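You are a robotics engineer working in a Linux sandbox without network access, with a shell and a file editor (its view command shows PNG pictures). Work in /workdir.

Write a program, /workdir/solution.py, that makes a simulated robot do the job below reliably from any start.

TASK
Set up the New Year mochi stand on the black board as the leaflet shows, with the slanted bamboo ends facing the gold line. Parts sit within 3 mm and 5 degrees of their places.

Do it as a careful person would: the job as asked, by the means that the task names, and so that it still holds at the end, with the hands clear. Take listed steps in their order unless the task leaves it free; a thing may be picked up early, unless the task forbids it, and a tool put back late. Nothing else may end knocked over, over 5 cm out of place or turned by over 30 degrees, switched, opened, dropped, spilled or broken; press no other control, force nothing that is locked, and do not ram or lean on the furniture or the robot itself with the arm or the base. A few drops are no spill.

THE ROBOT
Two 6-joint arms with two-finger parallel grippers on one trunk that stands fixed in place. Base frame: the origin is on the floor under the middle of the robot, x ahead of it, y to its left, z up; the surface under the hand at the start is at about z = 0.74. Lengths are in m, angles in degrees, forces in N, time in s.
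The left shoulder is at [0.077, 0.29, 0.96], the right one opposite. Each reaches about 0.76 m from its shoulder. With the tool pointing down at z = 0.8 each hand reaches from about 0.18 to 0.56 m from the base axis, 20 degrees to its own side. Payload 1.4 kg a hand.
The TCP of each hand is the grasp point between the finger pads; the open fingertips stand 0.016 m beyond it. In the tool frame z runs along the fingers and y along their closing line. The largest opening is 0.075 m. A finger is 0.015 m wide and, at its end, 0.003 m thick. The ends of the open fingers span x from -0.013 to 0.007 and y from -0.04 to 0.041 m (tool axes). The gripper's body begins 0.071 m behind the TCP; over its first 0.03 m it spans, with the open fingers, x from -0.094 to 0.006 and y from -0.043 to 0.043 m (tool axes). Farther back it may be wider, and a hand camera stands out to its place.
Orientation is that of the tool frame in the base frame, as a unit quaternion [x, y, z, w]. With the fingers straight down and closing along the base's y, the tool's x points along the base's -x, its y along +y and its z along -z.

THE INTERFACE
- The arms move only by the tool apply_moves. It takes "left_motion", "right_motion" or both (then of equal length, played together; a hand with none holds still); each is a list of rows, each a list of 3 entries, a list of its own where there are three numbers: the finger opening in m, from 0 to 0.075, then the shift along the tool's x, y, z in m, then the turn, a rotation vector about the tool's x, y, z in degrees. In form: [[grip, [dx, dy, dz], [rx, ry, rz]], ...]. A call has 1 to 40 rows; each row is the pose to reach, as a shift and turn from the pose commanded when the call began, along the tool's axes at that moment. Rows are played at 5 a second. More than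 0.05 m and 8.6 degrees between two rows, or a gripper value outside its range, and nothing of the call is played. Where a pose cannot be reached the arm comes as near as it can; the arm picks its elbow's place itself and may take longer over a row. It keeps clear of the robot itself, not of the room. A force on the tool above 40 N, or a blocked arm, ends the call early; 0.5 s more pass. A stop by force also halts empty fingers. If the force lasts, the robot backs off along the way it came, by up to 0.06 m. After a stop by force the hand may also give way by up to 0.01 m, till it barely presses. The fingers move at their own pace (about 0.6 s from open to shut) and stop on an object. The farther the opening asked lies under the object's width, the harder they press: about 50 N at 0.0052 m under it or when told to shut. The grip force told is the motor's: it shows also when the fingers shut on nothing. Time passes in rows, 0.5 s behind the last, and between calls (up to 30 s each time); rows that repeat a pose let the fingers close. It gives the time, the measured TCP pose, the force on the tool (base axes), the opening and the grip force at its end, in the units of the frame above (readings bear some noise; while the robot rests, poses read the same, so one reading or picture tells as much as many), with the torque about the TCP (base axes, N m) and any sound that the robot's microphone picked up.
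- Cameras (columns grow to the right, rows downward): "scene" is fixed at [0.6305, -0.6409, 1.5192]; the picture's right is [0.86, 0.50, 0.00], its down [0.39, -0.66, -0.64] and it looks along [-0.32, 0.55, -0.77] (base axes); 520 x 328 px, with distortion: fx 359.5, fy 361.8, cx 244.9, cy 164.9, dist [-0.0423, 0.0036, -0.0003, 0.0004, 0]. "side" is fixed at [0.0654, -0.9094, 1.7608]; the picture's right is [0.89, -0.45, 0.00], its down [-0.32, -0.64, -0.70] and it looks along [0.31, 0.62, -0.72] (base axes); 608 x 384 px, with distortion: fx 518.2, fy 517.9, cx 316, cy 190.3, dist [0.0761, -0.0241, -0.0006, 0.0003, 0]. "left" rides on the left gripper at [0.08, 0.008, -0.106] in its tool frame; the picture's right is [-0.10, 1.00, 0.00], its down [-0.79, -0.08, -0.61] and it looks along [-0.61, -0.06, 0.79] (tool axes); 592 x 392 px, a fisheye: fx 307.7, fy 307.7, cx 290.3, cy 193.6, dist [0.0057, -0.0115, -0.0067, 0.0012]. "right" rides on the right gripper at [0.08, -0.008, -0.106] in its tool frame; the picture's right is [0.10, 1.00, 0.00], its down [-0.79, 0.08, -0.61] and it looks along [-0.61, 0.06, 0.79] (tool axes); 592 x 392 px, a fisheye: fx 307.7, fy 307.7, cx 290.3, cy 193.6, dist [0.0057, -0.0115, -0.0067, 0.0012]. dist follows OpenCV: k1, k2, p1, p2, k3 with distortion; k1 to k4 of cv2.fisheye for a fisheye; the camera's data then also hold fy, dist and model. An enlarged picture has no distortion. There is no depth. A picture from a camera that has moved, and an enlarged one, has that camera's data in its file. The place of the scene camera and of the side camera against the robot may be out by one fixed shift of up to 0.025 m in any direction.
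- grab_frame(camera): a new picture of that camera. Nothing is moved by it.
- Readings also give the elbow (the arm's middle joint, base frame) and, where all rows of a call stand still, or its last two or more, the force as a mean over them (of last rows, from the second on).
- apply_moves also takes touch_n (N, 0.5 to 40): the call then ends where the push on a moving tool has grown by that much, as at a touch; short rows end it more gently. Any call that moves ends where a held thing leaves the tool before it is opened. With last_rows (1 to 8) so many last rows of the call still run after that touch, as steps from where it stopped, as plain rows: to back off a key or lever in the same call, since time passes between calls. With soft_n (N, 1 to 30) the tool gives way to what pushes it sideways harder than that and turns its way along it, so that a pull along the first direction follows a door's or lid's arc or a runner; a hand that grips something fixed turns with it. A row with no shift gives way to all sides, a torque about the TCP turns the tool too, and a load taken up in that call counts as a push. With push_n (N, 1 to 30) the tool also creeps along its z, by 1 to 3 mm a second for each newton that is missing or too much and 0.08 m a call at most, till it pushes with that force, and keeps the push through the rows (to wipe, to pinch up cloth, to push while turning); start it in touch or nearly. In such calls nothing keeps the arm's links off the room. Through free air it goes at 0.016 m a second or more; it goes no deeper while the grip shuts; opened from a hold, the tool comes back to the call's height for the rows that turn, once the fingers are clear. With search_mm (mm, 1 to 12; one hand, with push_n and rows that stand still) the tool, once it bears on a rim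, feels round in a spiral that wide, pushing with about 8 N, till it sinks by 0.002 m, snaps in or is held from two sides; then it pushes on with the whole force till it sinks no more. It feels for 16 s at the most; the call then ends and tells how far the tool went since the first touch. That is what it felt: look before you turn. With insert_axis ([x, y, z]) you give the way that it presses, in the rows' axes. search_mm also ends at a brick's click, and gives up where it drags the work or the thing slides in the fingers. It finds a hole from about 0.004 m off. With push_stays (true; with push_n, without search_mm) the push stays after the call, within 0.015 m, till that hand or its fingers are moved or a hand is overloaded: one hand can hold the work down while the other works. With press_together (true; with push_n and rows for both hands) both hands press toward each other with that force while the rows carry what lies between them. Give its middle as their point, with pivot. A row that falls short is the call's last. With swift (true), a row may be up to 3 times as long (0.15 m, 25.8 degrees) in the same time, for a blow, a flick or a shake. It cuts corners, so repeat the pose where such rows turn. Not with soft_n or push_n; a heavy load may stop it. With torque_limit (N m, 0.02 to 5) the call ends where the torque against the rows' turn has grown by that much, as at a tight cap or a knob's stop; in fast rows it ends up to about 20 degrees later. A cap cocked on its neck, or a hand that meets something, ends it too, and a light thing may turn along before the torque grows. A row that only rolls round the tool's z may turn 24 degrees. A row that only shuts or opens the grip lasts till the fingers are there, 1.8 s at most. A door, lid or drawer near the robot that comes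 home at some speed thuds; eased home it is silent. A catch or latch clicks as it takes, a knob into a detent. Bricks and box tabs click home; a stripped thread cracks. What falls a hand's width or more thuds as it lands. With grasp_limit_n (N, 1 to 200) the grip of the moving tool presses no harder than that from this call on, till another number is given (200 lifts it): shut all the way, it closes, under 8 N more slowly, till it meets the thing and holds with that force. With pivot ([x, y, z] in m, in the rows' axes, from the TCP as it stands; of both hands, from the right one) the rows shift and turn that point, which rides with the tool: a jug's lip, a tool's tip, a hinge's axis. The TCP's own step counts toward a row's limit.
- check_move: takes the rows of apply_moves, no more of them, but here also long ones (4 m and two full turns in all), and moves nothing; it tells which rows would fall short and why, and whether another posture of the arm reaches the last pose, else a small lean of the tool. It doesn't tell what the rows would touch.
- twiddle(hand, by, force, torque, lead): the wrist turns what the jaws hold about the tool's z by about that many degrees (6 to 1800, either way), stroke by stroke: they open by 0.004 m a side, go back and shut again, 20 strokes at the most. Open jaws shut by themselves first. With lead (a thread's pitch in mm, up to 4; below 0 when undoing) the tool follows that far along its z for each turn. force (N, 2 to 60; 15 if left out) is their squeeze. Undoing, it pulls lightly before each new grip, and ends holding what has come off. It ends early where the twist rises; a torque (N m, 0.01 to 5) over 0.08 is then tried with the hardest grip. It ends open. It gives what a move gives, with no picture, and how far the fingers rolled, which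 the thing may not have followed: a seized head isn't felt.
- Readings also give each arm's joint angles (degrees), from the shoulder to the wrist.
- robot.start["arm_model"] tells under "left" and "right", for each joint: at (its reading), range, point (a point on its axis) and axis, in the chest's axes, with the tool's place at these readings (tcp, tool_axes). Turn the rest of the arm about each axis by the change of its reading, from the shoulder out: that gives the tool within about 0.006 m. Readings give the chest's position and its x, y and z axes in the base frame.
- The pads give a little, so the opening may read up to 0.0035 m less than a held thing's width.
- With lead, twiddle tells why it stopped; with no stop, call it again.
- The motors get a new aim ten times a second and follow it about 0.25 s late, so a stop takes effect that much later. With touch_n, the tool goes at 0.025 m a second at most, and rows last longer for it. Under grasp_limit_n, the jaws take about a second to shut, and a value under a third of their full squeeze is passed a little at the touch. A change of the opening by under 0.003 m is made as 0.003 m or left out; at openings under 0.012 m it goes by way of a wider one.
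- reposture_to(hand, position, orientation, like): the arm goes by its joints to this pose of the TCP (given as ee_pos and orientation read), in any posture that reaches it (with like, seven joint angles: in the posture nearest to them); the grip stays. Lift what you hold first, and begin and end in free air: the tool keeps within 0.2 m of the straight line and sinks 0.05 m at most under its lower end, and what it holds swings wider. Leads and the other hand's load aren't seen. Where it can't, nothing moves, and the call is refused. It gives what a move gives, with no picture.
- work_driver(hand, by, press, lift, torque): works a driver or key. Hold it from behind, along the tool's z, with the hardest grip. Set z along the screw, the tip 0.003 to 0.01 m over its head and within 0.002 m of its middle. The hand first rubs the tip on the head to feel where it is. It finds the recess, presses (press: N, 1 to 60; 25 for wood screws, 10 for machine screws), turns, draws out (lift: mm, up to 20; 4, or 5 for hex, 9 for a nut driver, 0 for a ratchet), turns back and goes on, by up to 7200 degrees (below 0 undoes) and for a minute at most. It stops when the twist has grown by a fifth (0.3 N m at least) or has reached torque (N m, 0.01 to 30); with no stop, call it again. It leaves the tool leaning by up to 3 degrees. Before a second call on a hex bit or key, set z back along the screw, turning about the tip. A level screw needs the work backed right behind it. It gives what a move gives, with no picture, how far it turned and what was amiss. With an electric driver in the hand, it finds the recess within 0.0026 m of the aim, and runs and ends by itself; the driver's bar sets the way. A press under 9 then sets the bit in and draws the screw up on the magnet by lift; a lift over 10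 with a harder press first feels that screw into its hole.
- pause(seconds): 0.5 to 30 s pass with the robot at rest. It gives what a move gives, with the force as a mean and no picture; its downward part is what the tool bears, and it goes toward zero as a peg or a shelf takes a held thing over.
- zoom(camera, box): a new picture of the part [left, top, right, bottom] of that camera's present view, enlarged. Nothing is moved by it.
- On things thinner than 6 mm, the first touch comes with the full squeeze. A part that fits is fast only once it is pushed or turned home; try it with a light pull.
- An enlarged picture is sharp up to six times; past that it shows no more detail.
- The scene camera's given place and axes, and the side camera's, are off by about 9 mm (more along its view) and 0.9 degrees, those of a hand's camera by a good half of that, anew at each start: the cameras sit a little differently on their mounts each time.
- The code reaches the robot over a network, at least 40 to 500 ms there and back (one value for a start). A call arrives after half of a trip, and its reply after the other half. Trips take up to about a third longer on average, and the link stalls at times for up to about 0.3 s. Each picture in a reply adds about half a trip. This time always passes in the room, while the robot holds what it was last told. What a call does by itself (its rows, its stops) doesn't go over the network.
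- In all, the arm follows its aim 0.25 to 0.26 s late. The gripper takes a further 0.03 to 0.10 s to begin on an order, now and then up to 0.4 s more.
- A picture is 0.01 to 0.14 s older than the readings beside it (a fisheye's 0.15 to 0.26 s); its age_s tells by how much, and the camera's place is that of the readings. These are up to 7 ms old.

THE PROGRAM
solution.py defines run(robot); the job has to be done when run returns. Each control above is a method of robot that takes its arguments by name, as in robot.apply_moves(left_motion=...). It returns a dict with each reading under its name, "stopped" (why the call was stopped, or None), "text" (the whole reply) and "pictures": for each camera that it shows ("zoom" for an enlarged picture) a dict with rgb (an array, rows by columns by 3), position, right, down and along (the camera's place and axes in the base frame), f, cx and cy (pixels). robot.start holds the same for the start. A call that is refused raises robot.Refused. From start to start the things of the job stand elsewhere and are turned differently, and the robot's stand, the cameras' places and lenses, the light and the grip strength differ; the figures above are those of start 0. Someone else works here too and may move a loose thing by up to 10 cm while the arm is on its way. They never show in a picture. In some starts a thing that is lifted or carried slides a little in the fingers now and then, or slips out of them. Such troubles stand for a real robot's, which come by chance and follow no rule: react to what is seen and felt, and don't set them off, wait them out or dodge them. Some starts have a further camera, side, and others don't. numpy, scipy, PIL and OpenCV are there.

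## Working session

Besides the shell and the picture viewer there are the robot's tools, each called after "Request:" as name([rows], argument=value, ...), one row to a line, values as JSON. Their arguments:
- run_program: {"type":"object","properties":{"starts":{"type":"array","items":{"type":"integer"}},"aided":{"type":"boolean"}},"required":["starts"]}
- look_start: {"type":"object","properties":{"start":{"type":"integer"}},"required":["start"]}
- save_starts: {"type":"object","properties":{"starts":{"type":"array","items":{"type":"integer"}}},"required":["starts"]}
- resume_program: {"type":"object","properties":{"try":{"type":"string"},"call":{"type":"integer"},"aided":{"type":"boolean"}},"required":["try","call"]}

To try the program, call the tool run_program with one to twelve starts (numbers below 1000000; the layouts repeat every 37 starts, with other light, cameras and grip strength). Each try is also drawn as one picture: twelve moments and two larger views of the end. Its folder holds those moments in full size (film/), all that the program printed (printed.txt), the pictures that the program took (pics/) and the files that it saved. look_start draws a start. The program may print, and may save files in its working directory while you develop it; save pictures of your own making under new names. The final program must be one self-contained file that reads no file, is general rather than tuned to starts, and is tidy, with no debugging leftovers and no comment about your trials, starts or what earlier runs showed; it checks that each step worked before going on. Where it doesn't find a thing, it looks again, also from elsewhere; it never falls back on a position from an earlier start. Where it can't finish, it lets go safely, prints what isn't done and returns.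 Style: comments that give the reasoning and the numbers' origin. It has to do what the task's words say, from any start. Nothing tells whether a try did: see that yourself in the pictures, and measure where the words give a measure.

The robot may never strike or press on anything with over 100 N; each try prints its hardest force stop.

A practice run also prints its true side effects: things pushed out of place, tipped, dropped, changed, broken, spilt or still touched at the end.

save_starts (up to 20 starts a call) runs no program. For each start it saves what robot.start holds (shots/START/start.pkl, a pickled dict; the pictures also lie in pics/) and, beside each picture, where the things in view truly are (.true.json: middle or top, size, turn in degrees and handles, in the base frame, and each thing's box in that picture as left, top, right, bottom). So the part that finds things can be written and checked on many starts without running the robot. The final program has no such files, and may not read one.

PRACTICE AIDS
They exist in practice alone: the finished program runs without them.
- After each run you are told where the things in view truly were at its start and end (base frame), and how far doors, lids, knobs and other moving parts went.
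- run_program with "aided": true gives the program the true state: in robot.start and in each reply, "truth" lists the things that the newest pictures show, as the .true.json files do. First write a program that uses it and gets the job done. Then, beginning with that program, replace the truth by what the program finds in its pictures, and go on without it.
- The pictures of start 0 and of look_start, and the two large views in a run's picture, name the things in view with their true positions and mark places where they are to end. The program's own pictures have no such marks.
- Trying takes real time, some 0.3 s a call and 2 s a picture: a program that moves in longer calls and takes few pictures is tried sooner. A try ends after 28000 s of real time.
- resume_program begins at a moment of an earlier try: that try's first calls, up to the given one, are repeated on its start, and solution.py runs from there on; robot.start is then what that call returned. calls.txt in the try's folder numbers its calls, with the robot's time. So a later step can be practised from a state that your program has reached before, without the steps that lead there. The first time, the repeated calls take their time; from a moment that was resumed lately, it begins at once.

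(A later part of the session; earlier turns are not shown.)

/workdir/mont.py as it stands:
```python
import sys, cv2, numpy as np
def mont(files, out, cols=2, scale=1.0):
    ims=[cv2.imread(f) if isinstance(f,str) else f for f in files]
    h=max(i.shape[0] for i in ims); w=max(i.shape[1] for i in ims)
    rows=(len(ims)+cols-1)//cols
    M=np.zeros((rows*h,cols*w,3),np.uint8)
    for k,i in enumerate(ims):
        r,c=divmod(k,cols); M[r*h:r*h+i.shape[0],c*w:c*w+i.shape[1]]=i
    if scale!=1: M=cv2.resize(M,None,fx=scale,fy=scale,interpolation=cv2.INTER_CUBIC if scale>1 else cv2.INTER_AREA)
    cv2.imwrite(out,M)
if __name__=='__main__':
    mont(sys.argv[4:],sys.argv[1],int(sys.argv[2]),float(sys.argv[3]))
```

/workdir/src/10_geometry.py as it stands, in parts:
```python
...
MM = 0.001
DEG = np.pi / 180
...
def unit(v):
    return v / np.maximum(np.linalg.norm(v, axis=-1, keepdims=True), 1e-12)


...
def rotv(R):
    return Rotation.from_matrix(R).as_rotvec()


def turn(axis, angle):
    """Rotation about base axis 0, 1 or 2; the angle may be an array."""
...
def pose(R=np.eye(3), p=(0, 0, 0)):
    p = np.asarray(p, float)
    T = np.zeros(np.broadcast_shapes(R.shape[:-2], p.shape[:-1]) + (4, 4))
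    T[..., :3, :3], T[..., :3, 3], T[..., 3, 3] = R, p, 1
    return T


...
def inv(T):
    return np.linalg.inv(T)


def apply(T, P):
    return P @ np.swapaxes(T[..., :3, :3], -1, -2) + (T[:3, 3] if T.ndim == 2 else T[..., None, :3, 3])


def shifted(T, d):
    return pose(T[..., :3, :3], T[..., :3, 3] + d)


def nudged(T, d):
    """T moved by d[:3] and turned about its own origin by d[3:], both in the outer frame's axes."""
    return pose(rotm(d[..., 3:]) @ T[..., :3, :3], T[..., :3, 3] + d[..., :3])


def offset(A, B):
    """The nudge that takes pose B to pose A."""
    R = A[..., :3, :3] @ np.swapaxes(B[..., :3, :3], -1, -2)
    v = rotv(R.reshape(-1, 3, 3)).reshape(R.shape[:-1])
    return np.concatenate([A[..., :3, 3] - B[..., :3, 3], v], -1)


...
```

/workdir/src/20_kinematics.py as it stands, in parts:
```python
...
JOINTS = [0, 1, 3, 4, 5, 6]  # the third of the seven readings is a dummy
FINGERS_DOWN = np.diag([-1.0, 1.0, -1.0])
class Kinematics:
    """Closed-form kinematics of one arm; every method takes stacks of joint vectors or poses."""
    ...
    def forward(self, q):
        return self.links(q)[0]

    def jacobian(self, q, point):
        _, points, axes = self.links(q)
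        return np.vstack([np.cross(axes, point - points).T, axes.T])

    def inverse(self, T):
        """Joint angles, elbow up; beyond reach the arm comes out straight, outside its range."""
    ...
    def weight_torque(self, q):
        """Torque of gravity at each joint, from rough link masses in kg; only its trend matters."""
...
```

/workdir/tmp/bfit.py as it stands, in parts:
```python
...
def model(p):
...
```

View /workdir/tmp/a.png

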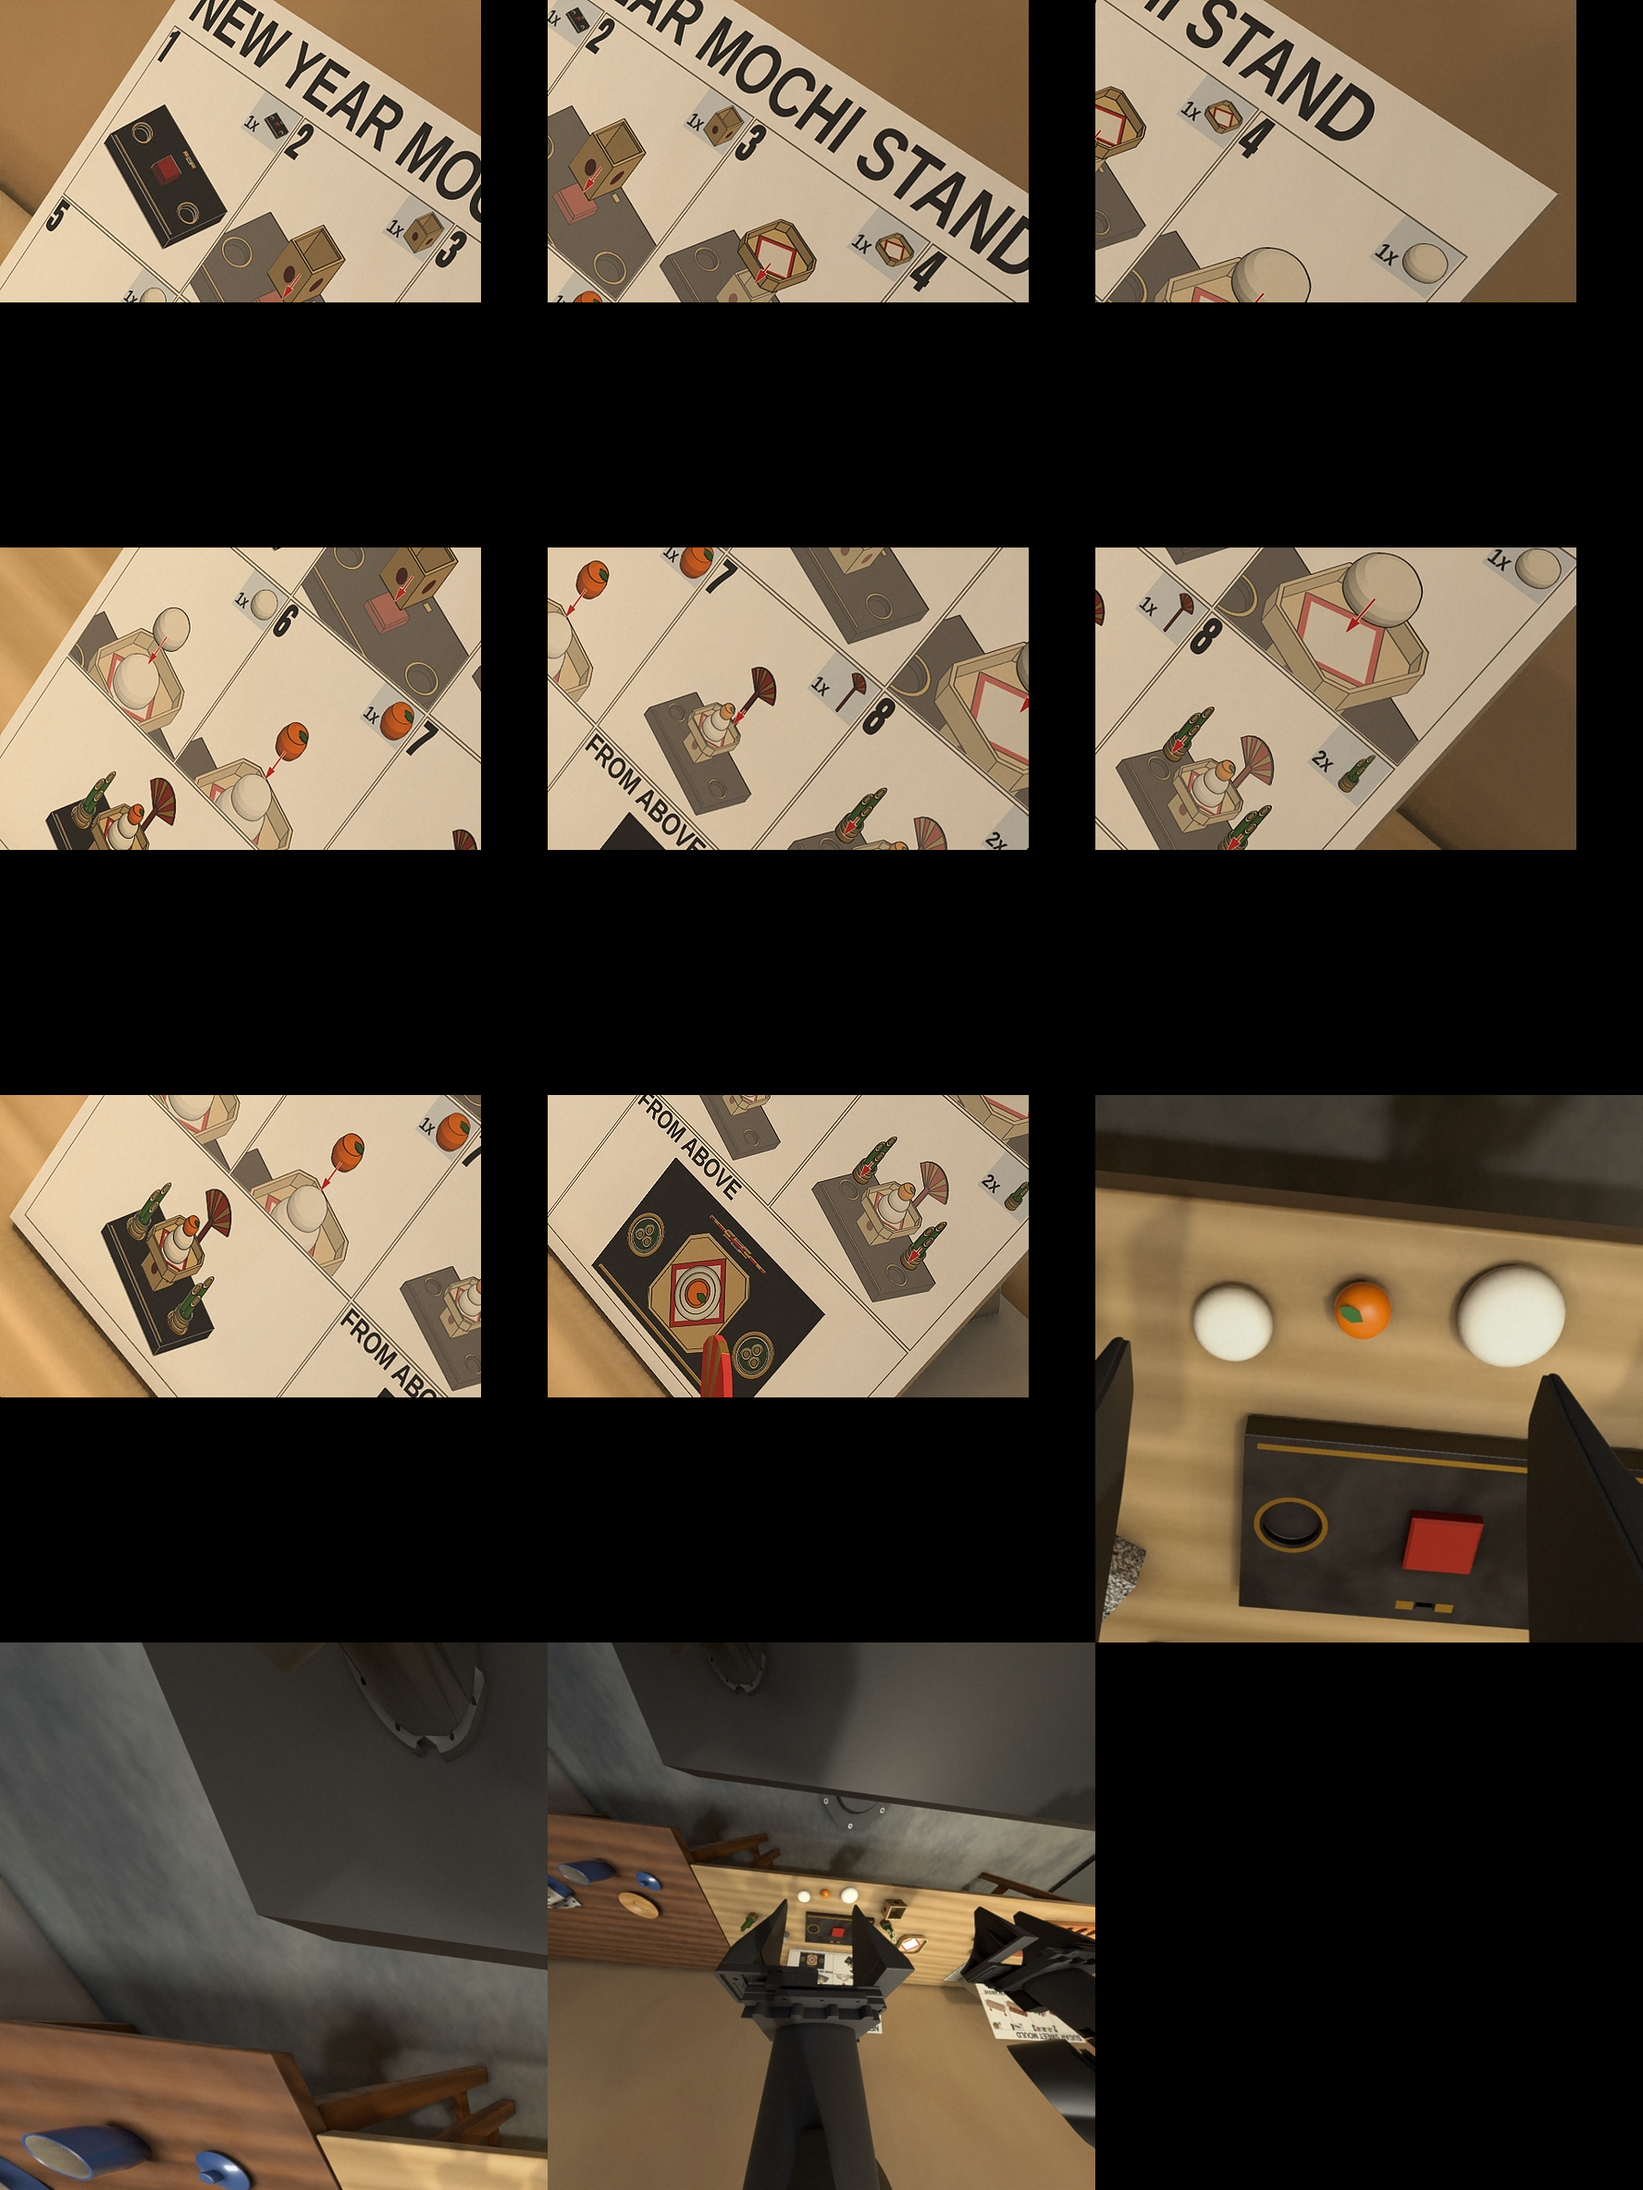

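View /workdir/tmp/b.png

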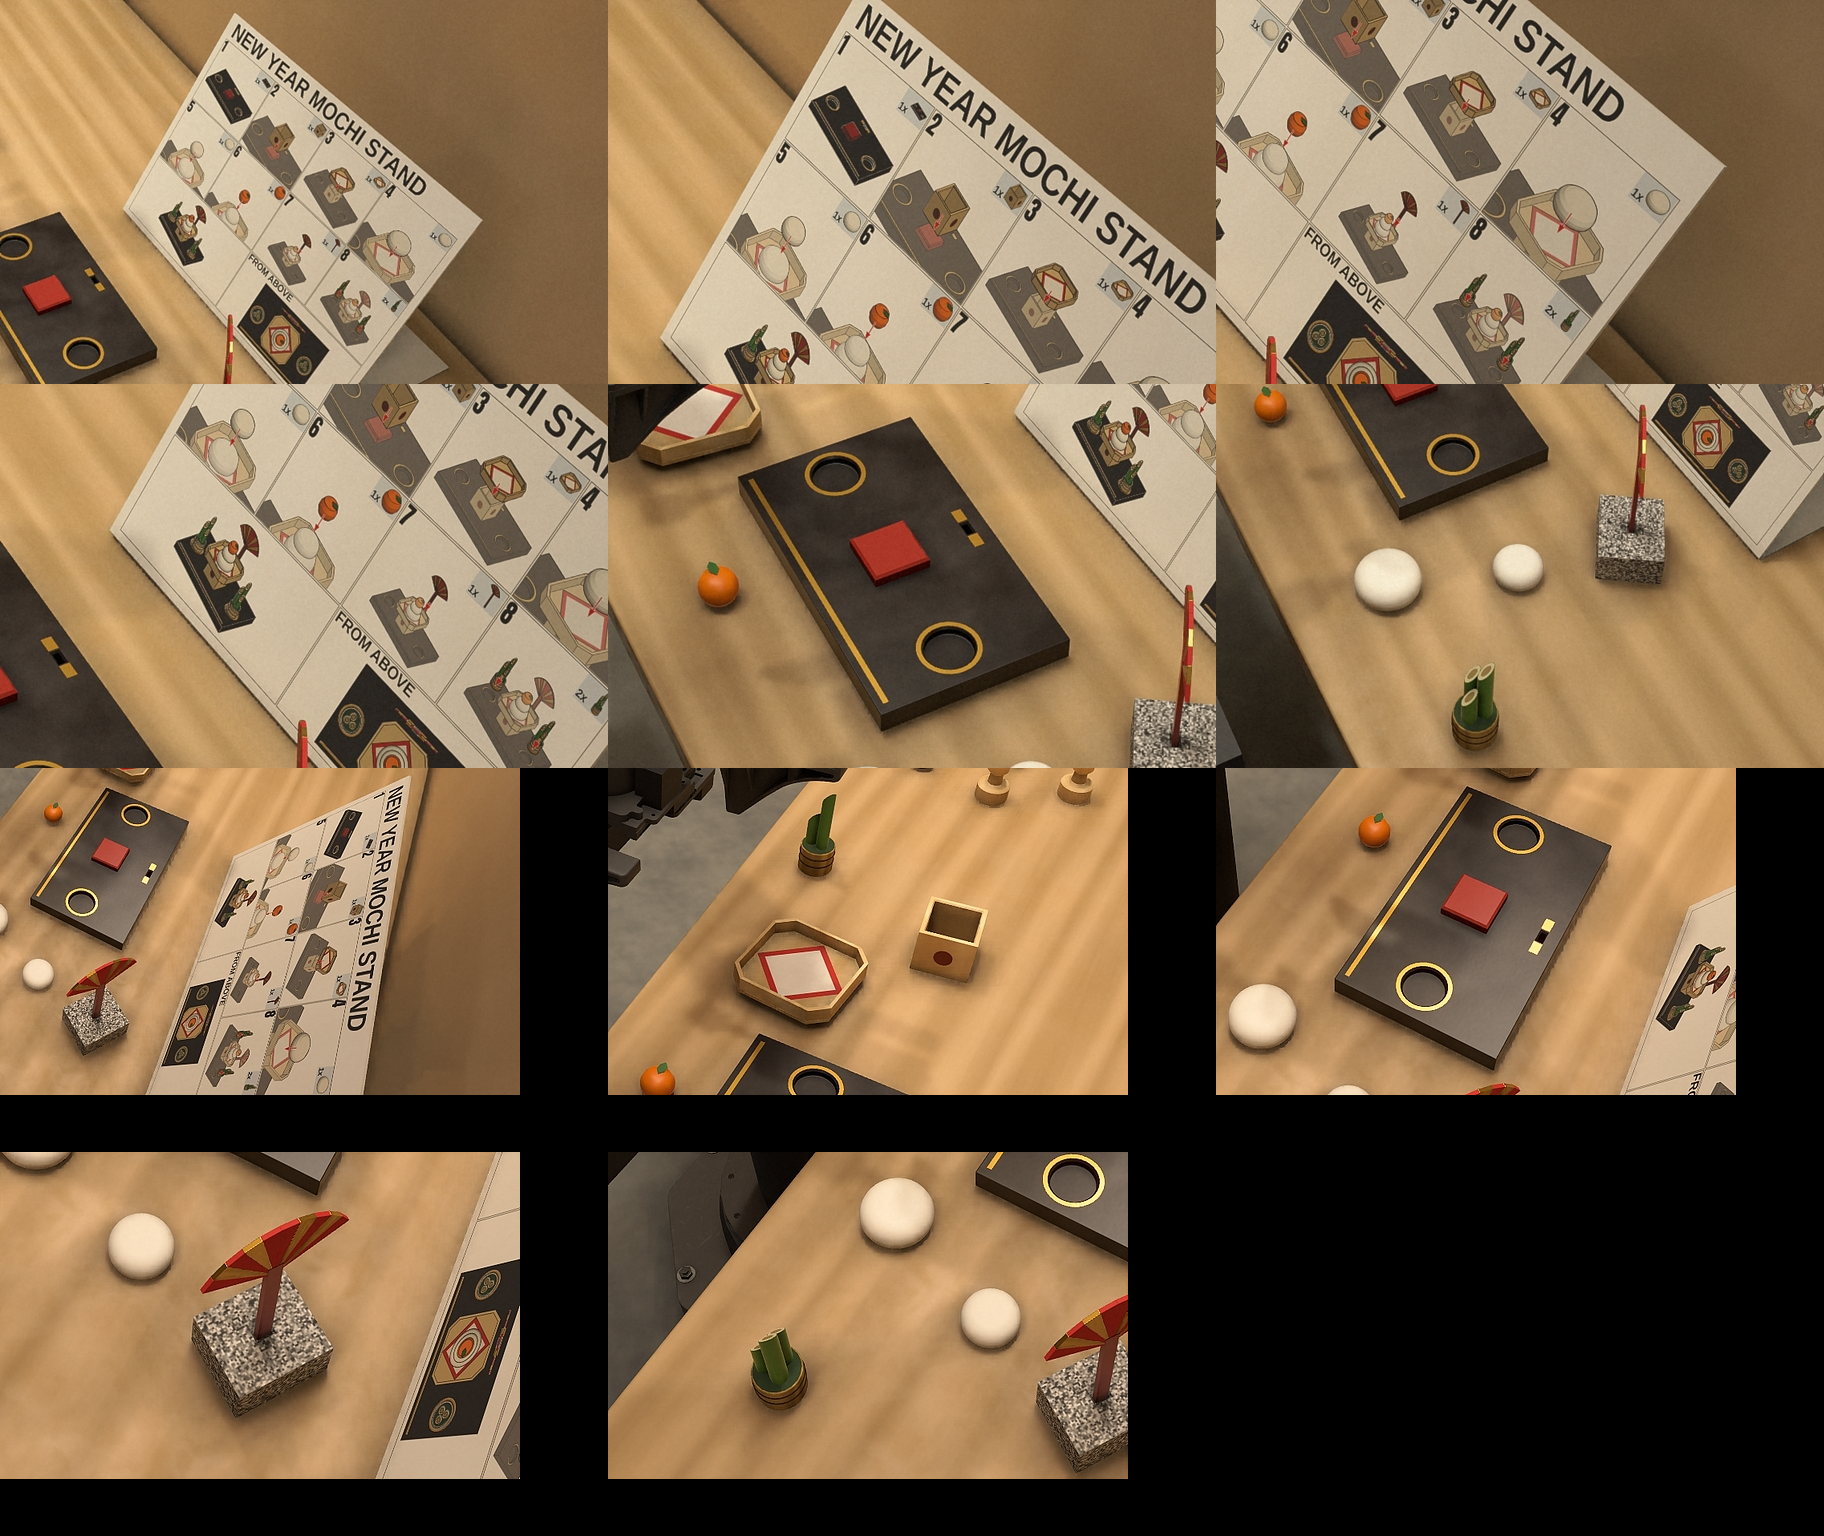

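```bash
cd /workdir; python3 - <<'E'
import pickle,numpy as np
np.set_printoptions(precision=2,suppress=True,linewidth=200,formatter={'float':lambda x:f'{x:6.2f}'})
L=pickle.load(open('runs/004_start0/log.pkl','rb'))
q0=L[0]['cq']
for i,l in enumerate(L):
    if l['tag'] not in('pause',):
        e=L[min(i+2,len(L)-1)]
        print(f"{l['tag']:5}",np.degrees(l['q']-q0),np.degrees(e['q']-l['q']),'lag',np.degrees(l['cq']-e['q']),e['r']['right_contact_force'])
print(L[3]['r'].keys())
E
cat tmp/fr.py | head -50
```

```text
rep   [ -0.64  -0.57   1.67  -0.20   0.33   2.69] [  0.43   0.05  -0.51   0.01   0.06  -1.99] lag [  0.21   0.51  -1.15   0.20  -0.38  -0.70] [-4.0, -1.1, -1.1]
1     [  0.57  -0.26   1.11   0.68   0.59   0.80] [  0.16   0.06  -0.04   0.23   0.32   0.08] lag [  0.27   1.20  -0.07   0.59   0.58   0.62] [-3.2, -0.9, -0.1]
2     [  1.92   0.95   1.17   2.15   2.22   2.00] [  0.02   0.03   0.28   0.02   0.28   0.29] lag [  0.07   1.02   0.55   0.82   0.50   0.71] [1.2, 0.1, 2.2]
3     [  2.74   1.79   2.20   3.53   3.69   3.69] [  0.05   0.03   0.12   0.30   0.22   0.19] lag [  0.21   1.18   0.69   0.67   0.59   0.62] [0.5, -0.4, 0.8]
3.3   [  2.95   2.02   2.46   3.98   4.24   4.35] [  0.09   0.08   0.09   0.21   0.06   0.01] lag [  0.26   1.20   0.75   0.76   0.64   0.59] [-0.7, -1.1, 1.6]
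3.6   [  3.35   2.51   2.87   4.59   4.69   4.52] [  0.05   0.19   0.01   0.23   0.15   0.05] lag [  0.20   0.91   0.72   0.58   0.56   0.83] [-0.3, -1.0, 1.6]
3     [  3.12   2.64   2.88   4.79   4.69   4.49] [ -0.03   0.01   0.01  -0.00  -0.00   0.04] lag [ -0.10   0.36   0.11  -0.28  -0.18  -0.02] [0.7, 0.1, 0.9]
2.5   [  2.95   2.62   2.89   4.46   4.59   4.40] [ -0.05  -0.00   0.02  -0.14  -0.10   0.02] lag [ -0.40  -0.12  -0.40  -0.58  -0.74  -0.66] [0.5, -0.2, -0.2]
2     [  2.22   2.64   2.88   3.79   3.79   3.59] [ -0.02  -0.02  -0.07  -0.06  -0.09  -0.07] lag [ -0.20  -0.62  -0.80  -0.73  -0.70  -0.51] [-1.4, -0.4, -0.2]
1.5   [  1.90   2.58   2.58   3.04   3.09   3.02] [ -0.02  -0.02  -0.12  -0.06  -0.07  -0.12] lag [ -0.38  -1.06  -0.96  -0.73  -0.77  -0.65] [-0.7, 0.1, -1.8]
1     [  1.40   2.53   1.79   2.51   2.27   2.21] [ -0.03   0.01  -0.28   0.02  -0.06  -0.12] lag [ -0.37  -1.54  -0.50  -1.02  -0.71  -0.59] [-0.7, 0.3, -2.5]
0.5   [  0.87   2.26   1.51   1.49   1.74   1.51] [ -0.01  -0.24  -0.02  -0.19  -0.15  -0.12] lag [ -0.36  -1.52  -0.98  -0.56  -0.84  -0.64] [0.6, 0.6, -1.7]
0     [  0.30   2.06   0.57   1.07   0.70   0.79] [ -0.01  -0.05  -0.10  -0.08  -0.18  -0.11] lag [ -0.29  -2.01  -0.47  -0.99  -0.52  -0.68] [0.5, 0.6, -1.4]
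-0.5  [  0.03   1.42   0.31   0.33   0.18   0.33] [ -0.25  -0.12  -0.06  -0.25  -0.37  -0.28] lag [ -0.28  -1.80  -0.75  -0.83  -0.55  -0.80] [-0.1, 0.4, -1.1]
-1    [ -0.52   0.90  -0.30  -0.36  -0.40  -0.30] [ -0.17  -0.05  -0.10  -0.13  -0.52  -0.40] lag [ -0.31  -1.86  -0.59  -1.02  -0.58  -0.81] [0.7, 0.3, -2.1]
-1.2  [ -0.70   0.61  -0.42  -0.78  -1.02  -0.81] [ -0.02   0.01  -0.09   0.04   0.04  -0.07] lag [ -0.48  -1.82  -0.69  -1.05  -0.83  -0.93] [-0.3, 0.5, -1.9]
-1.4  [ -0.84  -0.06  -0.54  -1.61  -1.27  -1.13] [ -0.23  -0.00  -0.07  -0.00  -0.22  -0.27] lag [ -0.33  -1.34  -0.80  -0.49  -0.60  -0.71] [-0.5, 1.7, -2.1]
-1    [ -0.97  -0.05  -0.62  -1.52  -1.40  -1.29] [  0.03  -0.00  -0.08   0.01   0.02   0.01] lag [ -0.06  -0.95  -0.30   0.01  -0.12  -0.21] [-1.6, -0.3, -1.6]
-0.5  [ -0.72  -0.06  -0.60  -1.50  -1.29  -1.29] [  0.00  -0.00  -0.03   0.06  -0.00   0.00] lag [  0.22  -0.44   0.13   0.69   0.54   0.54] [0.7, 0.9, -0.1]
0     [ -0.54  -0.01  -0.63  -0.38  -0.80  -1.00] [  0.14   0.00  -0.02   0.17   0.09   0.07] lag [  0.39   0.01   0.65   0.21   0.71   0.93] [-1.4, -1.4, 0.0]
0.5   [  0.11   0.03  -0.64   0.37  -0.14  -0.38] [  0.06  -0.00   0.03   0.17   0.15   0.14] lag [  0.33   0.47   1.11   0.21   0.74   0.99] [-0.2, 0.4, 1.2]
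1     [  0.56   0.00   0.41   0.63   0.69   0.74] [  0.02   0.03   0.11   0.03   0.08   0.17] lag [  0.42   0.97   0.49   0.84   0.73   0.59] [0.6, 0.3, 0.2]
1.5   [  0.97   0.09   0.70   1.44   1.53   1.37] [  0.05  -0.01   0.38  -0.01   0.05   0.13] lag [  0.49   1.42   0.42   0.83   0.67   0.75] [0.9, -0.8, 1.6]
2     [  1.61   0.63   1.19   2.20   2.31   2.18] [  0.03   0.10   0.07   0.09   0.16   0.13] lag [  0.36   1.27   0.73   0.72   0.52   0.69] [1.0, -0.1, 1.2]
2.2   [  1.68   0.98   1.44   2.60   2.54   2.54] [  0.05   0.04   0.04   0.02   0.05   0.03] lag [  0.47   1.18   0.72   0.68   0.71   0.73] [-0.5, -0.3, 0.3]
2.4   [  2.19   1.27   1.56   2.90   3.00   2.80] [  0.03   0.06   0.23   0.02   0.10   0.18] lag [  0.18   1.07   0.61   0.68   0.50   0.62] [0.6, 0.6, 1.2]
2.6   [  2.20   1.32   1.88   3.21   3.10   3.13] [  0.01  -0.02   0.20  -0.02  -0.02   0.01] lag [  0.39   1.29   0.52   0.70   0.82   0.76] [0.0, 0.1, 1.6]
-3    [ -2.60  -1.87  -1.51  -3.72  -3.14  -3.15] [ -0.02  -0.00  -0.12  -0.28  -0.57  -0.30] lag [ -0.39  -1.12  -1.37  -0.50  -0.79  -1.04] [-0.2, -1.3, -1.4]
0     [ -0.24  -1.43  -0.99  -0.99  -0.99  -1.17] [ -0.00   0.45   0.16   0.79   0.39   0.42] lag [  0.24   0.99   0.83   0.20   0.59   0.75] [-2.6, -0.5, 1.1]
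dict_keys(['stopped', 'time_s', 'left_ee_pos', 'left_orientation', 'left_contact_force', 'left_mean force', 'left_moment', 'left_gripper_width', 'left_grasp_force', 'left_joint angles', 'left_elbow', 'right_ee_pos', 'right_orientation', 'right_contact_force', 'right_mean force', 'right_moment', 'right_gripper_width', 'right_grasp_force', 'right_joint angles', 'right_elbow', 'chest position', 'chest axes'])
import sys; sys.path[:0]=['exp','.']
import pickle
from base import Kin,Rx,Ry,Rz,DOWN
from vis import *
from plot import Plot
np.set_printoptions(precision=3,suppress=True,linewidth=220)
exec(open('tmp/cal2.py').read().split('def run')[0].split("D=[d")[0].split("np.set_print")[0]); 
src=open('tmp/cal2.py').read(); exec(src[src.index('def tau'):src.index('def run')])
D=[d for d in pickle.load(open('tmp/cal.pkl','rb')) if d['tag']=='board']
ax=[Plot(f'J{i+1}') for i in range(6)]
for j,(st,side) in enumerate([(a,b) for a in(0,2,3) for b in('left','right')]):
    G=[d for d in D if d['st']==st and d['side']==side]; k=Kin(G[0]['am'][side])
    T=np.array([tau(k,d['q']) for d in G]); E=np.degrees([d['cq']-d['q'] for d in G])
    for i in range(6): ax[i].add(T[:,i] if i in(1,2,3,4) else np.degrees([d['q'][i] for d in G]),E[:,i])
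    p,R,a,pt=k.fk(np.radians([0,0,90,90,90,0]),True); print(st,side,p,pt[[0,1,2,3,5]].ravel())
    M=np.array([(d['cam0'][:3,3]-d['p'])-d['R']@[0.08,0.008 if side=='left' else -0.008,-0.106] for d in G]); print('  cam-world',M.mean(0)*1000,M.std(0)*1000)
    print('  fk resid',np.std([k.fk(d['q'])[0]-d['p'] for d in G],0)*1000)
from mont import mont; mont([a.img() for a in ax],'tmp/a.png',3)
```

```bash
cd /workdir; cat > src/30_arm.py <<'E'


# The arm's errors, with what is known of them beforehand (mean, spread). They were identified by
# watching the board from many postures. The offsets and the camera's seat change at every start.
OFFSET, GIVE, BACKLASH, SEAT, STAND = (slice(n, n + 6) for n in range(0, 30, 6))
ERROR_MEAN = np.r_[np.zeros(6),
                   np.array([0, -0.04, -0.015, -0.19, -0.3, -0.12]) * DEG,   # per N m on the joint
                   np.array([-0.19, -0.05, 0, 0, -0.07, -0.06]) * DEG,
                   np.zeros(6),
                   np.array([0, 0, 0, 0, -1.0 * DEG, 0])]
ERROR_SPREAD = np.r_[np.array([0.5, 0.6, 0.6, 2.5, 2.5, 2.5]) * DEG,
                     np.array([0.02, 0.02, 0.02, 0.1, 0.1, 0.1]) * DEG,
                     np.full(6, 0.07 * DEG),
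                     [5 * MM] * 3, [0.5 * DEG] * 3,
                     [2 * MM] * 3, [0.3 * DEG] * 3]
STIFFNESS = np.array([80.0, 80, 80, 10, 10, 10])  # N m per radian of lag, from the force readings
OPEN = 0.075


def camera_seat(sign):
    """The hand camera in the tool frame, as the task gives it; columns: right, down, along."""
    axes = np.array([[0.0978 * sign, -0.7867, -0.6096], [0.9952, 0.0775 * sign, 0.0596 * sign], [0, -0.6125, 0.7905]])
    return pose(Rotation.from_matrix(axes).as_matrix(), (0.08, -0.008 * sign, -0.106))


class Arm:
    """Moves one arm in true joint angles, making up for its friction and for the errors of its readings."""

    def __init__(self, robot, side):
        self.robot, self.side = robot, side
        self.kin = Kinematics(robot.start, side)
        self.errors = ERROR_MEAN.copy()
        self.grip = OPEN
        self.read(robot.start)
        self.aim, self.way = self.q.copy(), np.zeros(6)

    def read(self, reply):
        side = self.side
        self.reported = pose(Rotation.from_quat(reply[side + "_orientation"]).as_matrix(), reply[side + "_ee_pos"])
        self.width, self.squeeze = reply[side + "_gripper_width"], reply[side + "_grasp_force"]
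        # Joint readings are rounded to 0.1 degrees; the tool's place, read to 0.1 mm, refines them.
        q = np.array(reply[side + "_joint angles"])[JOINTS] * DEG
        weight = 1 / np.array([1e-4] * 3 + [6e-4] * 3)
        J = np.vstack([self.kin.jacobian(q, self.reported[:3, 3]) * weight[:, None], np.eye(6) / 5e-4])
        miss = np.r_[offset(self.reported, self.kin.forward(q)) * weight, np.zeros(6)]
        self.q = q + np.linalg.lstsq(J, miss, rcond=None)[0]

    # The error model. Errors may be a stack, for the calibration's derivatives.

    def slack(self, q, lag, errors):
        """True minus read joint angles: the gears give, and take up their play, with the torque they carry."""
        torque = STIFFNESS * lag - self.kin.weight_torque(q)
        return (errors[..., OFFSET] + errors[..., GIVE] * torque
                + errors[..., BACKLASH] * np.tanh(torque / (0.002 * STIFFNESS)))

    def stand(self, errors):
        return nudged(pose(p=self.kin.base), errors[..., STAND]) @ pose(p=-self.kin.base)

    def seat(self, errors=None):
        return nudged(camera_seat(self.kin.sign), (self.errors if errors is None else errors)[..., SEAT])

    def joints(self):
        return self.q + self.slack(self.q, self.aim - self.q, self.errors)

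    def tool(self, joints=None):
        return self.stand(self.errors) @ self.kin.forward(self.joints() if joints is None else joints)

    def joints_for(self, T):
        return self.kin.inverse(inv(self.stand(self.errors)) @ T)

    def room(self, joints):
        return self.kin.room(joints - self.errors[OFFSET])

    def lag(self, q, way):
        """How far a joint that turns this way comes to rest behind its aim; measured, about 0.25 degrees scatter."""
        load = np.abs(self.kin.weight_torque(q))
        band = np.array([0.36, 0.2, 0.9, 0.8, 0.62, 0.72]) + np.array([0, 0.125, 0, 0, 1.5, 0]) * load
        return (np.array([0, -0.1, -0.2, 0, 0, 0]) + way * band) * DEG

    def aim_for(self, joints, way):
        lag = self.lag(joints, way)
        return joints - self.slack(joints, lag, self.errors) + lag

    # Motion

    def reposture(self, T):
        """A move to an absolute pose, after which the aim is known again."""
        self.aim = self.aim_for(self.joints_for(T), 0)
        T = self.kin.forward(self.aim)
        self.read(self.robot.reposture_to(hand=self.side, position=T[:3, 3].tolist(),
                                          orientation=Rotation.from_matrix(T[:3, :3]).as_quat().tolist(),
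                                          like=np.insert(self.aim / DEG, 2, 0).tolist()))
        self.way = np.zeros(6)

    def play(self, aims, **options):
        """Sends joint aims as rows, split to keep within a row's limits. Returns why it was stopped, if it was."""
        rows = [self.aim]
        for aim in aims:
            step = offset(self.kin.forward(aim), self.kin.forward(rows[-1]))
            parts = int(max(np.linalg.norm(step[:3]) / 0.046, np.linalg.norm(step[3:]) / (8 * DEG))) + 1
            rows += list(np.linspace(rows[-1], aim, parts + 1)[1:])
        for first in range(1, len(rows), 40):
            steps = inv(self.kin.forward(self.aim)) @ self.kin.forward(np.array(rows[first:first + 40]))
            motion = [[float(self.grip), T[:3, 3].tolist(), (rotv(T[:3, :3]) / DEG).tolist()] for T in steps]
            reply = self.robot.apply_moves(**{self.side + "_motion": motion}, **options)
            self.read(reply)
            self.aim = rows[first:first + 40][-1]
            if reply["stopped"]:
                self.aim, self.way = self.q.copy(), np.zeros(6)
                return reply["stopped"]
        return None

    def follow(self, path, rest=0):
        """Runs through true joint angles, each aim led by the lag; a joint with nothing to do is left alone."""
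        at, aim, aims = self.joints(), self.aim, []
        start, way = at, self.way
        surplus = aim - self.aim_for(at, way)  # the friction here beyond the model; it fades within a few degrees
        for goal in path:
            turns = np.abs(goal - at) > 0.04 * DEG
            surplus = np.where(turns & (np.sign(goal - at) != way), 0, surplus)
            way, at = np.where(turns, np.sign(goal - at), way), np.where(turns, goal, at)
            aim = np.where(turns, self.aim_for(goal, way) + surplus * np.exp(-np.abs(at - start) / (3 * DEG)), aim)
            aims.append(np.clip(aim, self.kin.low + 0.1 * DEG, self.kin.high - 0.1 * DEG))
        self.way = way
        return self.play(aims + aims[-1:] * rest)

    def line(self, T, speed=0.1, rest=2):
        return self.follow(self.joints_for(between(self.tool(), T, speed)), rest)

    def nudge(self, goal, point, tolerance):
        """One small correction of the tool, judged at a point of it. Every joint that moves adds its scatter,
        twice as much if it has to reverse, so the set of joints that promises the least error is taken."""
        at, tool = self.joints(), self.tool()
        miss = offset(goal @ pose(p=point), tool @ pose(p=point)) / tolerance
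        J = self.kin.jacobian(at, apply(self.kin.forward(at), point)) / tolerance[:, None]
        best, least = None, np.inf
        for chosen in itertools.product((0, 1), repeat=6):
            if any(chosen):
                step = np.linalg.lstsq(J * chosen, miss, rcond=None)[0]
                scatter = chosen * np.where(np.sign(step) == self.way, 0.12, 0.24) * DEG * (1, 1.5, 1.5, 1, 1, 1)
                cost = np.sum((miss - J @ step) ** 2) + np.sum((J * scatter) ** 2)
                if cost < least:
                    best, least = step, cost
        return self.follow([at + best], rest=3)

    def settle(self, goal, point, tolerance, tries=6):
        """Corrects until the point is within the tolerances (three shifts, three turns) of its goal."""
        for _ in range(tries):
            if np.all(np.abs(offset(goal @ pose(p=point), self.tool() @ pose(p=point))) < tolerance):
                break
            self.nudge(goal, point, tolerance)

    def set_grip(self, opening, rows=2, **options):
        self.grip = opening
        return self.play([self.aim] * rows, **options)


def between(A, B, speed):
    """Poses on the straight way from A to B, five a second, easing in and out."""
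    step = offset(B, A)
    rows = int(max(np.linalg.norm(step[:3]) / speed, np.linalg.norm(step[3:]) / (25 * DEG)) * 5) + 2
    share = np.linspace(0, 1, rows + 1)[1:]
    share = (share + share ** 2 * (3 - 2 * share)) / 2
    return nudged(A, share[:, None] * step)
E
sed -i '1i import itertools\n' src/10_geometry.py
cat > build.py <<'E'
import sys,glob
def build(files,out='solution.py'):
    open(out,'w').write(''.join(open(f).read() for f in files))
if __name__=='__main__':
    build(sys.argv[1:] or sorted(glob.glob('src/*.py')))
E
cat > exp/e4.py <<'E'

import pickle
SHOTS=[]
def truth(robot,name): return [t for t in robot.start['truth'] if t['name']==name]
def shoot(a,tag,box=None,**kw):
    r=a.robot.grab_frame(camera=a.side) if box is None else a.robot.zoom(camera=a.side,box=box)
    pic=list(r['pictures'].values())[0]
    SHOTS.append(dict(tag=tag,side=a.side,pic=pic,q=a.q.copy(),aim=a.aim.copy(),rep=a.reported,w=a.width,**kw))
    return pic
def view_pose(a,target,yaw,tilt,dist,off,side=0):
    R=turn(2,yaw*DEG)@turn(1,-tilt*DEG)@FINGERS_DOWN
    d=R@unit(np.array([-np.sin(off*DEG),np.sin(side*DEG),np.cos(off*DEG)]))
    return pose(R,target-d*dist-R@a.seat()[:3,3])
def jgo(a,q,rest=3):
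    n=int(np.abs(q-a.joints()).max()/(4*DEG))+2
    return a.follow(np.linspace(a.joints(),q,n+1)[1:],rest)
def fish(a,P):
    C=apply(inv(a.tool()@a.seat()),P); r=np.hypot(C[0],C[1]); t=np.arctan2(r,C[2])
    return C[:2]/r*t*307.7+[296,196],np.linalg.norm(C)
def run(robot):
    A={s:Arm(robot,s) for s in('left','right')}
    park={s:pose(turn(2,-a.kin.sign*50*DEG)@FINGERS_DOWN,[0.22,-0.52*a.kin.sign,0.99]) for s,a in A.items()}
    for s in A: A[s].reposture(park[s])
    rng=np.random.default_rng(2)
    things=[t for t in robot.start['truth'] if t['name'] in('wooden pedestal','offering dish','large round mochi','small round mochi','little orange','paper fan','bamboo posy','lacquer board')]
    for s,a in A.items():
        for t in sorted(things,key=lambda t:t['centre'][1]):
            c=np.array(t['centre'])
            if (c[1]>0)!=(s=='left'): continue
            size=max(t['size'])*(1e-3 if max(t['size'])>2 else 1)
            cand=[]
            for i in range(3000):
                T=view_pose(a,c,rng.uniform(-170,170),rng.uniform(-15,50),rng.uniform(0.17,0.33),rng.uniform(8,26))
                q=a.joints_for(T); cam=T@a.seat()
                zmin=0.935 if s=='right' else 0.875
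                if a.room(q)<4*DEG or T[2,3]<zmin or not 0.15<T[0,3]<0.52 or cam[2,3]<zmin+0.03 or cam[0,3]>0.56 or abs(T[1,3])>0.55 or np.hypot(*T[:2,3])<0.28: continue
                cand.append((q,unit(cam[:3,3]-c),np.linalg.norm(cam[:3,3]-c)))
            if not cand: print('none',t['name']); continue
            D=np.array([k[1] for k in cand]); L=np.array([k[2] for k in cand]); pick=[int(np.argmax(D[:,2]-L))]
            for i in range(4): pick.append(int(np.argmax(np.linalg.norm(D[:,None]-D[pick],axis=2).min(1)-L)))
            for i in pick:
                q=cand[i][0]
                P=a.tool(np.linspace(a.joints(),q,12))[:,:3,3]
                if P[:,2].min()<zmin-0.01 or P[:,0].max()>0.54:
                    jgo(a,a.joints_for(pose(turn(1,-10*DEG)@FINGERS_DOWN,[0.36,-0.25*a.kin.sign,1.0])),0)
                st=jgo(a,q,4)
                if st: print(st); a.reposture(a.tool(q))
                uv,d=fish(a,c); h=max(52,307*(size*0.62+0.012)/d)
                if t['name']=='lacquer board': shoot(a,t['name'],truth=t); h=80
                box=[int(max(0,uv[0]-h)),int(max(0,uv[1]-h)),int(min(592,uv[0]+h)),int(min(392,uv[1]+h))]
                shoot(a,t['name'],box,truth=t)
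        # small corrections
        B=np.array(truth(robot,'lacquer board')[0]['centre'])
        T=pose(turn(1,-15*DEG)@FINGERS_DOWN,[0.42,B[1],0.95]); jgo(a,a.joints_for(T))
        for w in(0.075,0.05,0.025,0.0):
            a.set_grip(w,4); shoot(a,'fingers',[200,110,390,290])
        a.set_grip(0.075)
        tol=np.array([.5*MM,.5*MM,1.5*MM,1*DEG,1*DEG,1*DEG])
        for k in range(5):
            G=shifted(T,np.r_[rng.uniform(-3,3,2)*MM,-0.008*(k+1)]); a.line(G,0.04); out=[]
            for i in range(6):
                e=offset(G,a.tool()); out.append('(%.1f %.1f %.1f|%.1f)'%(*e[:3]/MM,np.abs(e[3:]).max()/DEG))
                if (np.abs(e)<tol).all(): break
                a.nudge(G,np.zeros(3),tol)
            print(s[0],*out)
        a.line(T); jgo(a,a.joints_for(park[s]),0)
    pickle.dump((SHOTS,robot.start['arm_model'],robot.start['truth']),open('shots.pkl','wb'))
E
python3 build.py src/10_geometry.py src/20_kinematics.py src/30_arm.py exp/e4.py
python3 - <<'E'
import pickle
exec(open('solution.py').read())
st=pickle.load(open('shots/0/start.pkl','rb'))
import json
print(json.load(open('shots/0/pics/000_scene.true.json')))
class R: start=st
a=Arm(R,'right'); print(a.q/DEG,a.joints()/DEG,a.tool())
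print(a.aim_for(a.joints(),0)/DEG)
for s in('left','right'):
    a=Arm(R,s); T=pose(turn(2,-a.kin.sign*50*DEG)@FINGERS_DOWN,[0.22,-0.52*a.kin.sign,0.99]); print(a.joints_for(T)/DEG,a.room(a.joints_for(T))/DEG)
E
```

```text
{'time_s': 0.0, 'things': [{'name': 'wooden pedestal', 'centre': [0.487, 0.238, 0.764], 'size': [0.056, 0.056, 0.048], 'yaw': 9.0, 'tilt': 0, 'foot_top_z': [0.74, 0.788], 'box': [333, 109, 357, 136]}, {'name': 'offering dish', 'centre': [0.378, 0.134, 0.753], 'size': [0.104, 0.104, 0.026], 'yaw': -95.0, 'tilt': 0, 'foot_top_z': [0.74, 0.766], 'box': [279, 115, 320, 148]}, {'name': 'large round mochi', 'centre': [0.344, -0.281, 0.751], 'size': [0.058, 0.055, 0.023], 'yaw': -64.0, 'tilt': 0, 'foot_top_z': [0.74, 0.763], 'box': [207, 218, 230, 240]}, {'name': 'small round mochi', 'centre': [0.45, -0.319, 0.749], 'size': [0.044, 0.042, 0.019], 'yaw': 103.0, 'tilt': 0, 'foot_top_z': [0.74, 0.759], 'box': [238, 252, 256, 271]}, {'name': 'little orange', 'centre': [0.328, -0.056, 0.752], 'size': [0.031, 0.029, 0.024], 'yaw': 90.0, 'tilt': 0, 'foot_top_z': [0.74, 0.765], 'box': [251, 160, 262, 172]}, {'name': 'paper fan', 'centre': [0.547, -0.341, 0.827], 'size': [0.094, 0.004, 0.16], 'yaw': -122.0, 'tilt': 1, 'foot_top_z': [0.747, 0.907], 'box': [264, 251, 304, 287]}, {'name': 'bamboo posy', 'centre': [0.321, 0.301, 0.791], 'size': [0.036, 0.036, 0.101], 'yaw': -132.0, 'tilt': 0, 'foot_top_z': [0.74, 0.841], 'box': [299, 78, 311, 103]}, {'name': 'bamboo posy', 'centre': [0.347, -0.435, 0.791], 'size': [0.036, 0.036, 0.101], 'yaw': -126.0, 'tilt': 0, 'foot_top_z': [0.74, 0.841], 'box': [174, 264, 192, 290]}, {'name': 'lacquer board', 'centre': [0.458, -0.095, 0.756], 'size': [0.26, 0.152, 0.032], 'yaw': -90.0, 'tilt': 0, 'foot_top_z': [0.74, 0.772], 'box': [242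, 151, 335, 247]}]}
[41.13554334 10.41123816 88.18220287 81.38170074 90.12765992 40.05615122] [41.13554334 10.73541346 88.26114983 81.37498097 90.19920016 40.05636075] [[-0.99971417 -0.01873218  0.01485554  0.255904  ]
 [-0.01883606  0.99979888 -0.00688433 -0.09142132]
 [-0.0147236  -0.00716218 -0.99986595  1.003581  ]
 [ 0.          0.          0.          1.        ]]
[41.13554334 10.30399478 87.97812683 81.3837445  90.12831244 40.05535679]
[-52.92822897  10.16993692  91.97154818  78.46136882  90.7978663
  -2.92403138] 9.538631182143634
[-52.92822897  10.16993692  91.97154818  78.46136882  90.7978663
  -2.92403138] 9.538631182143634
```

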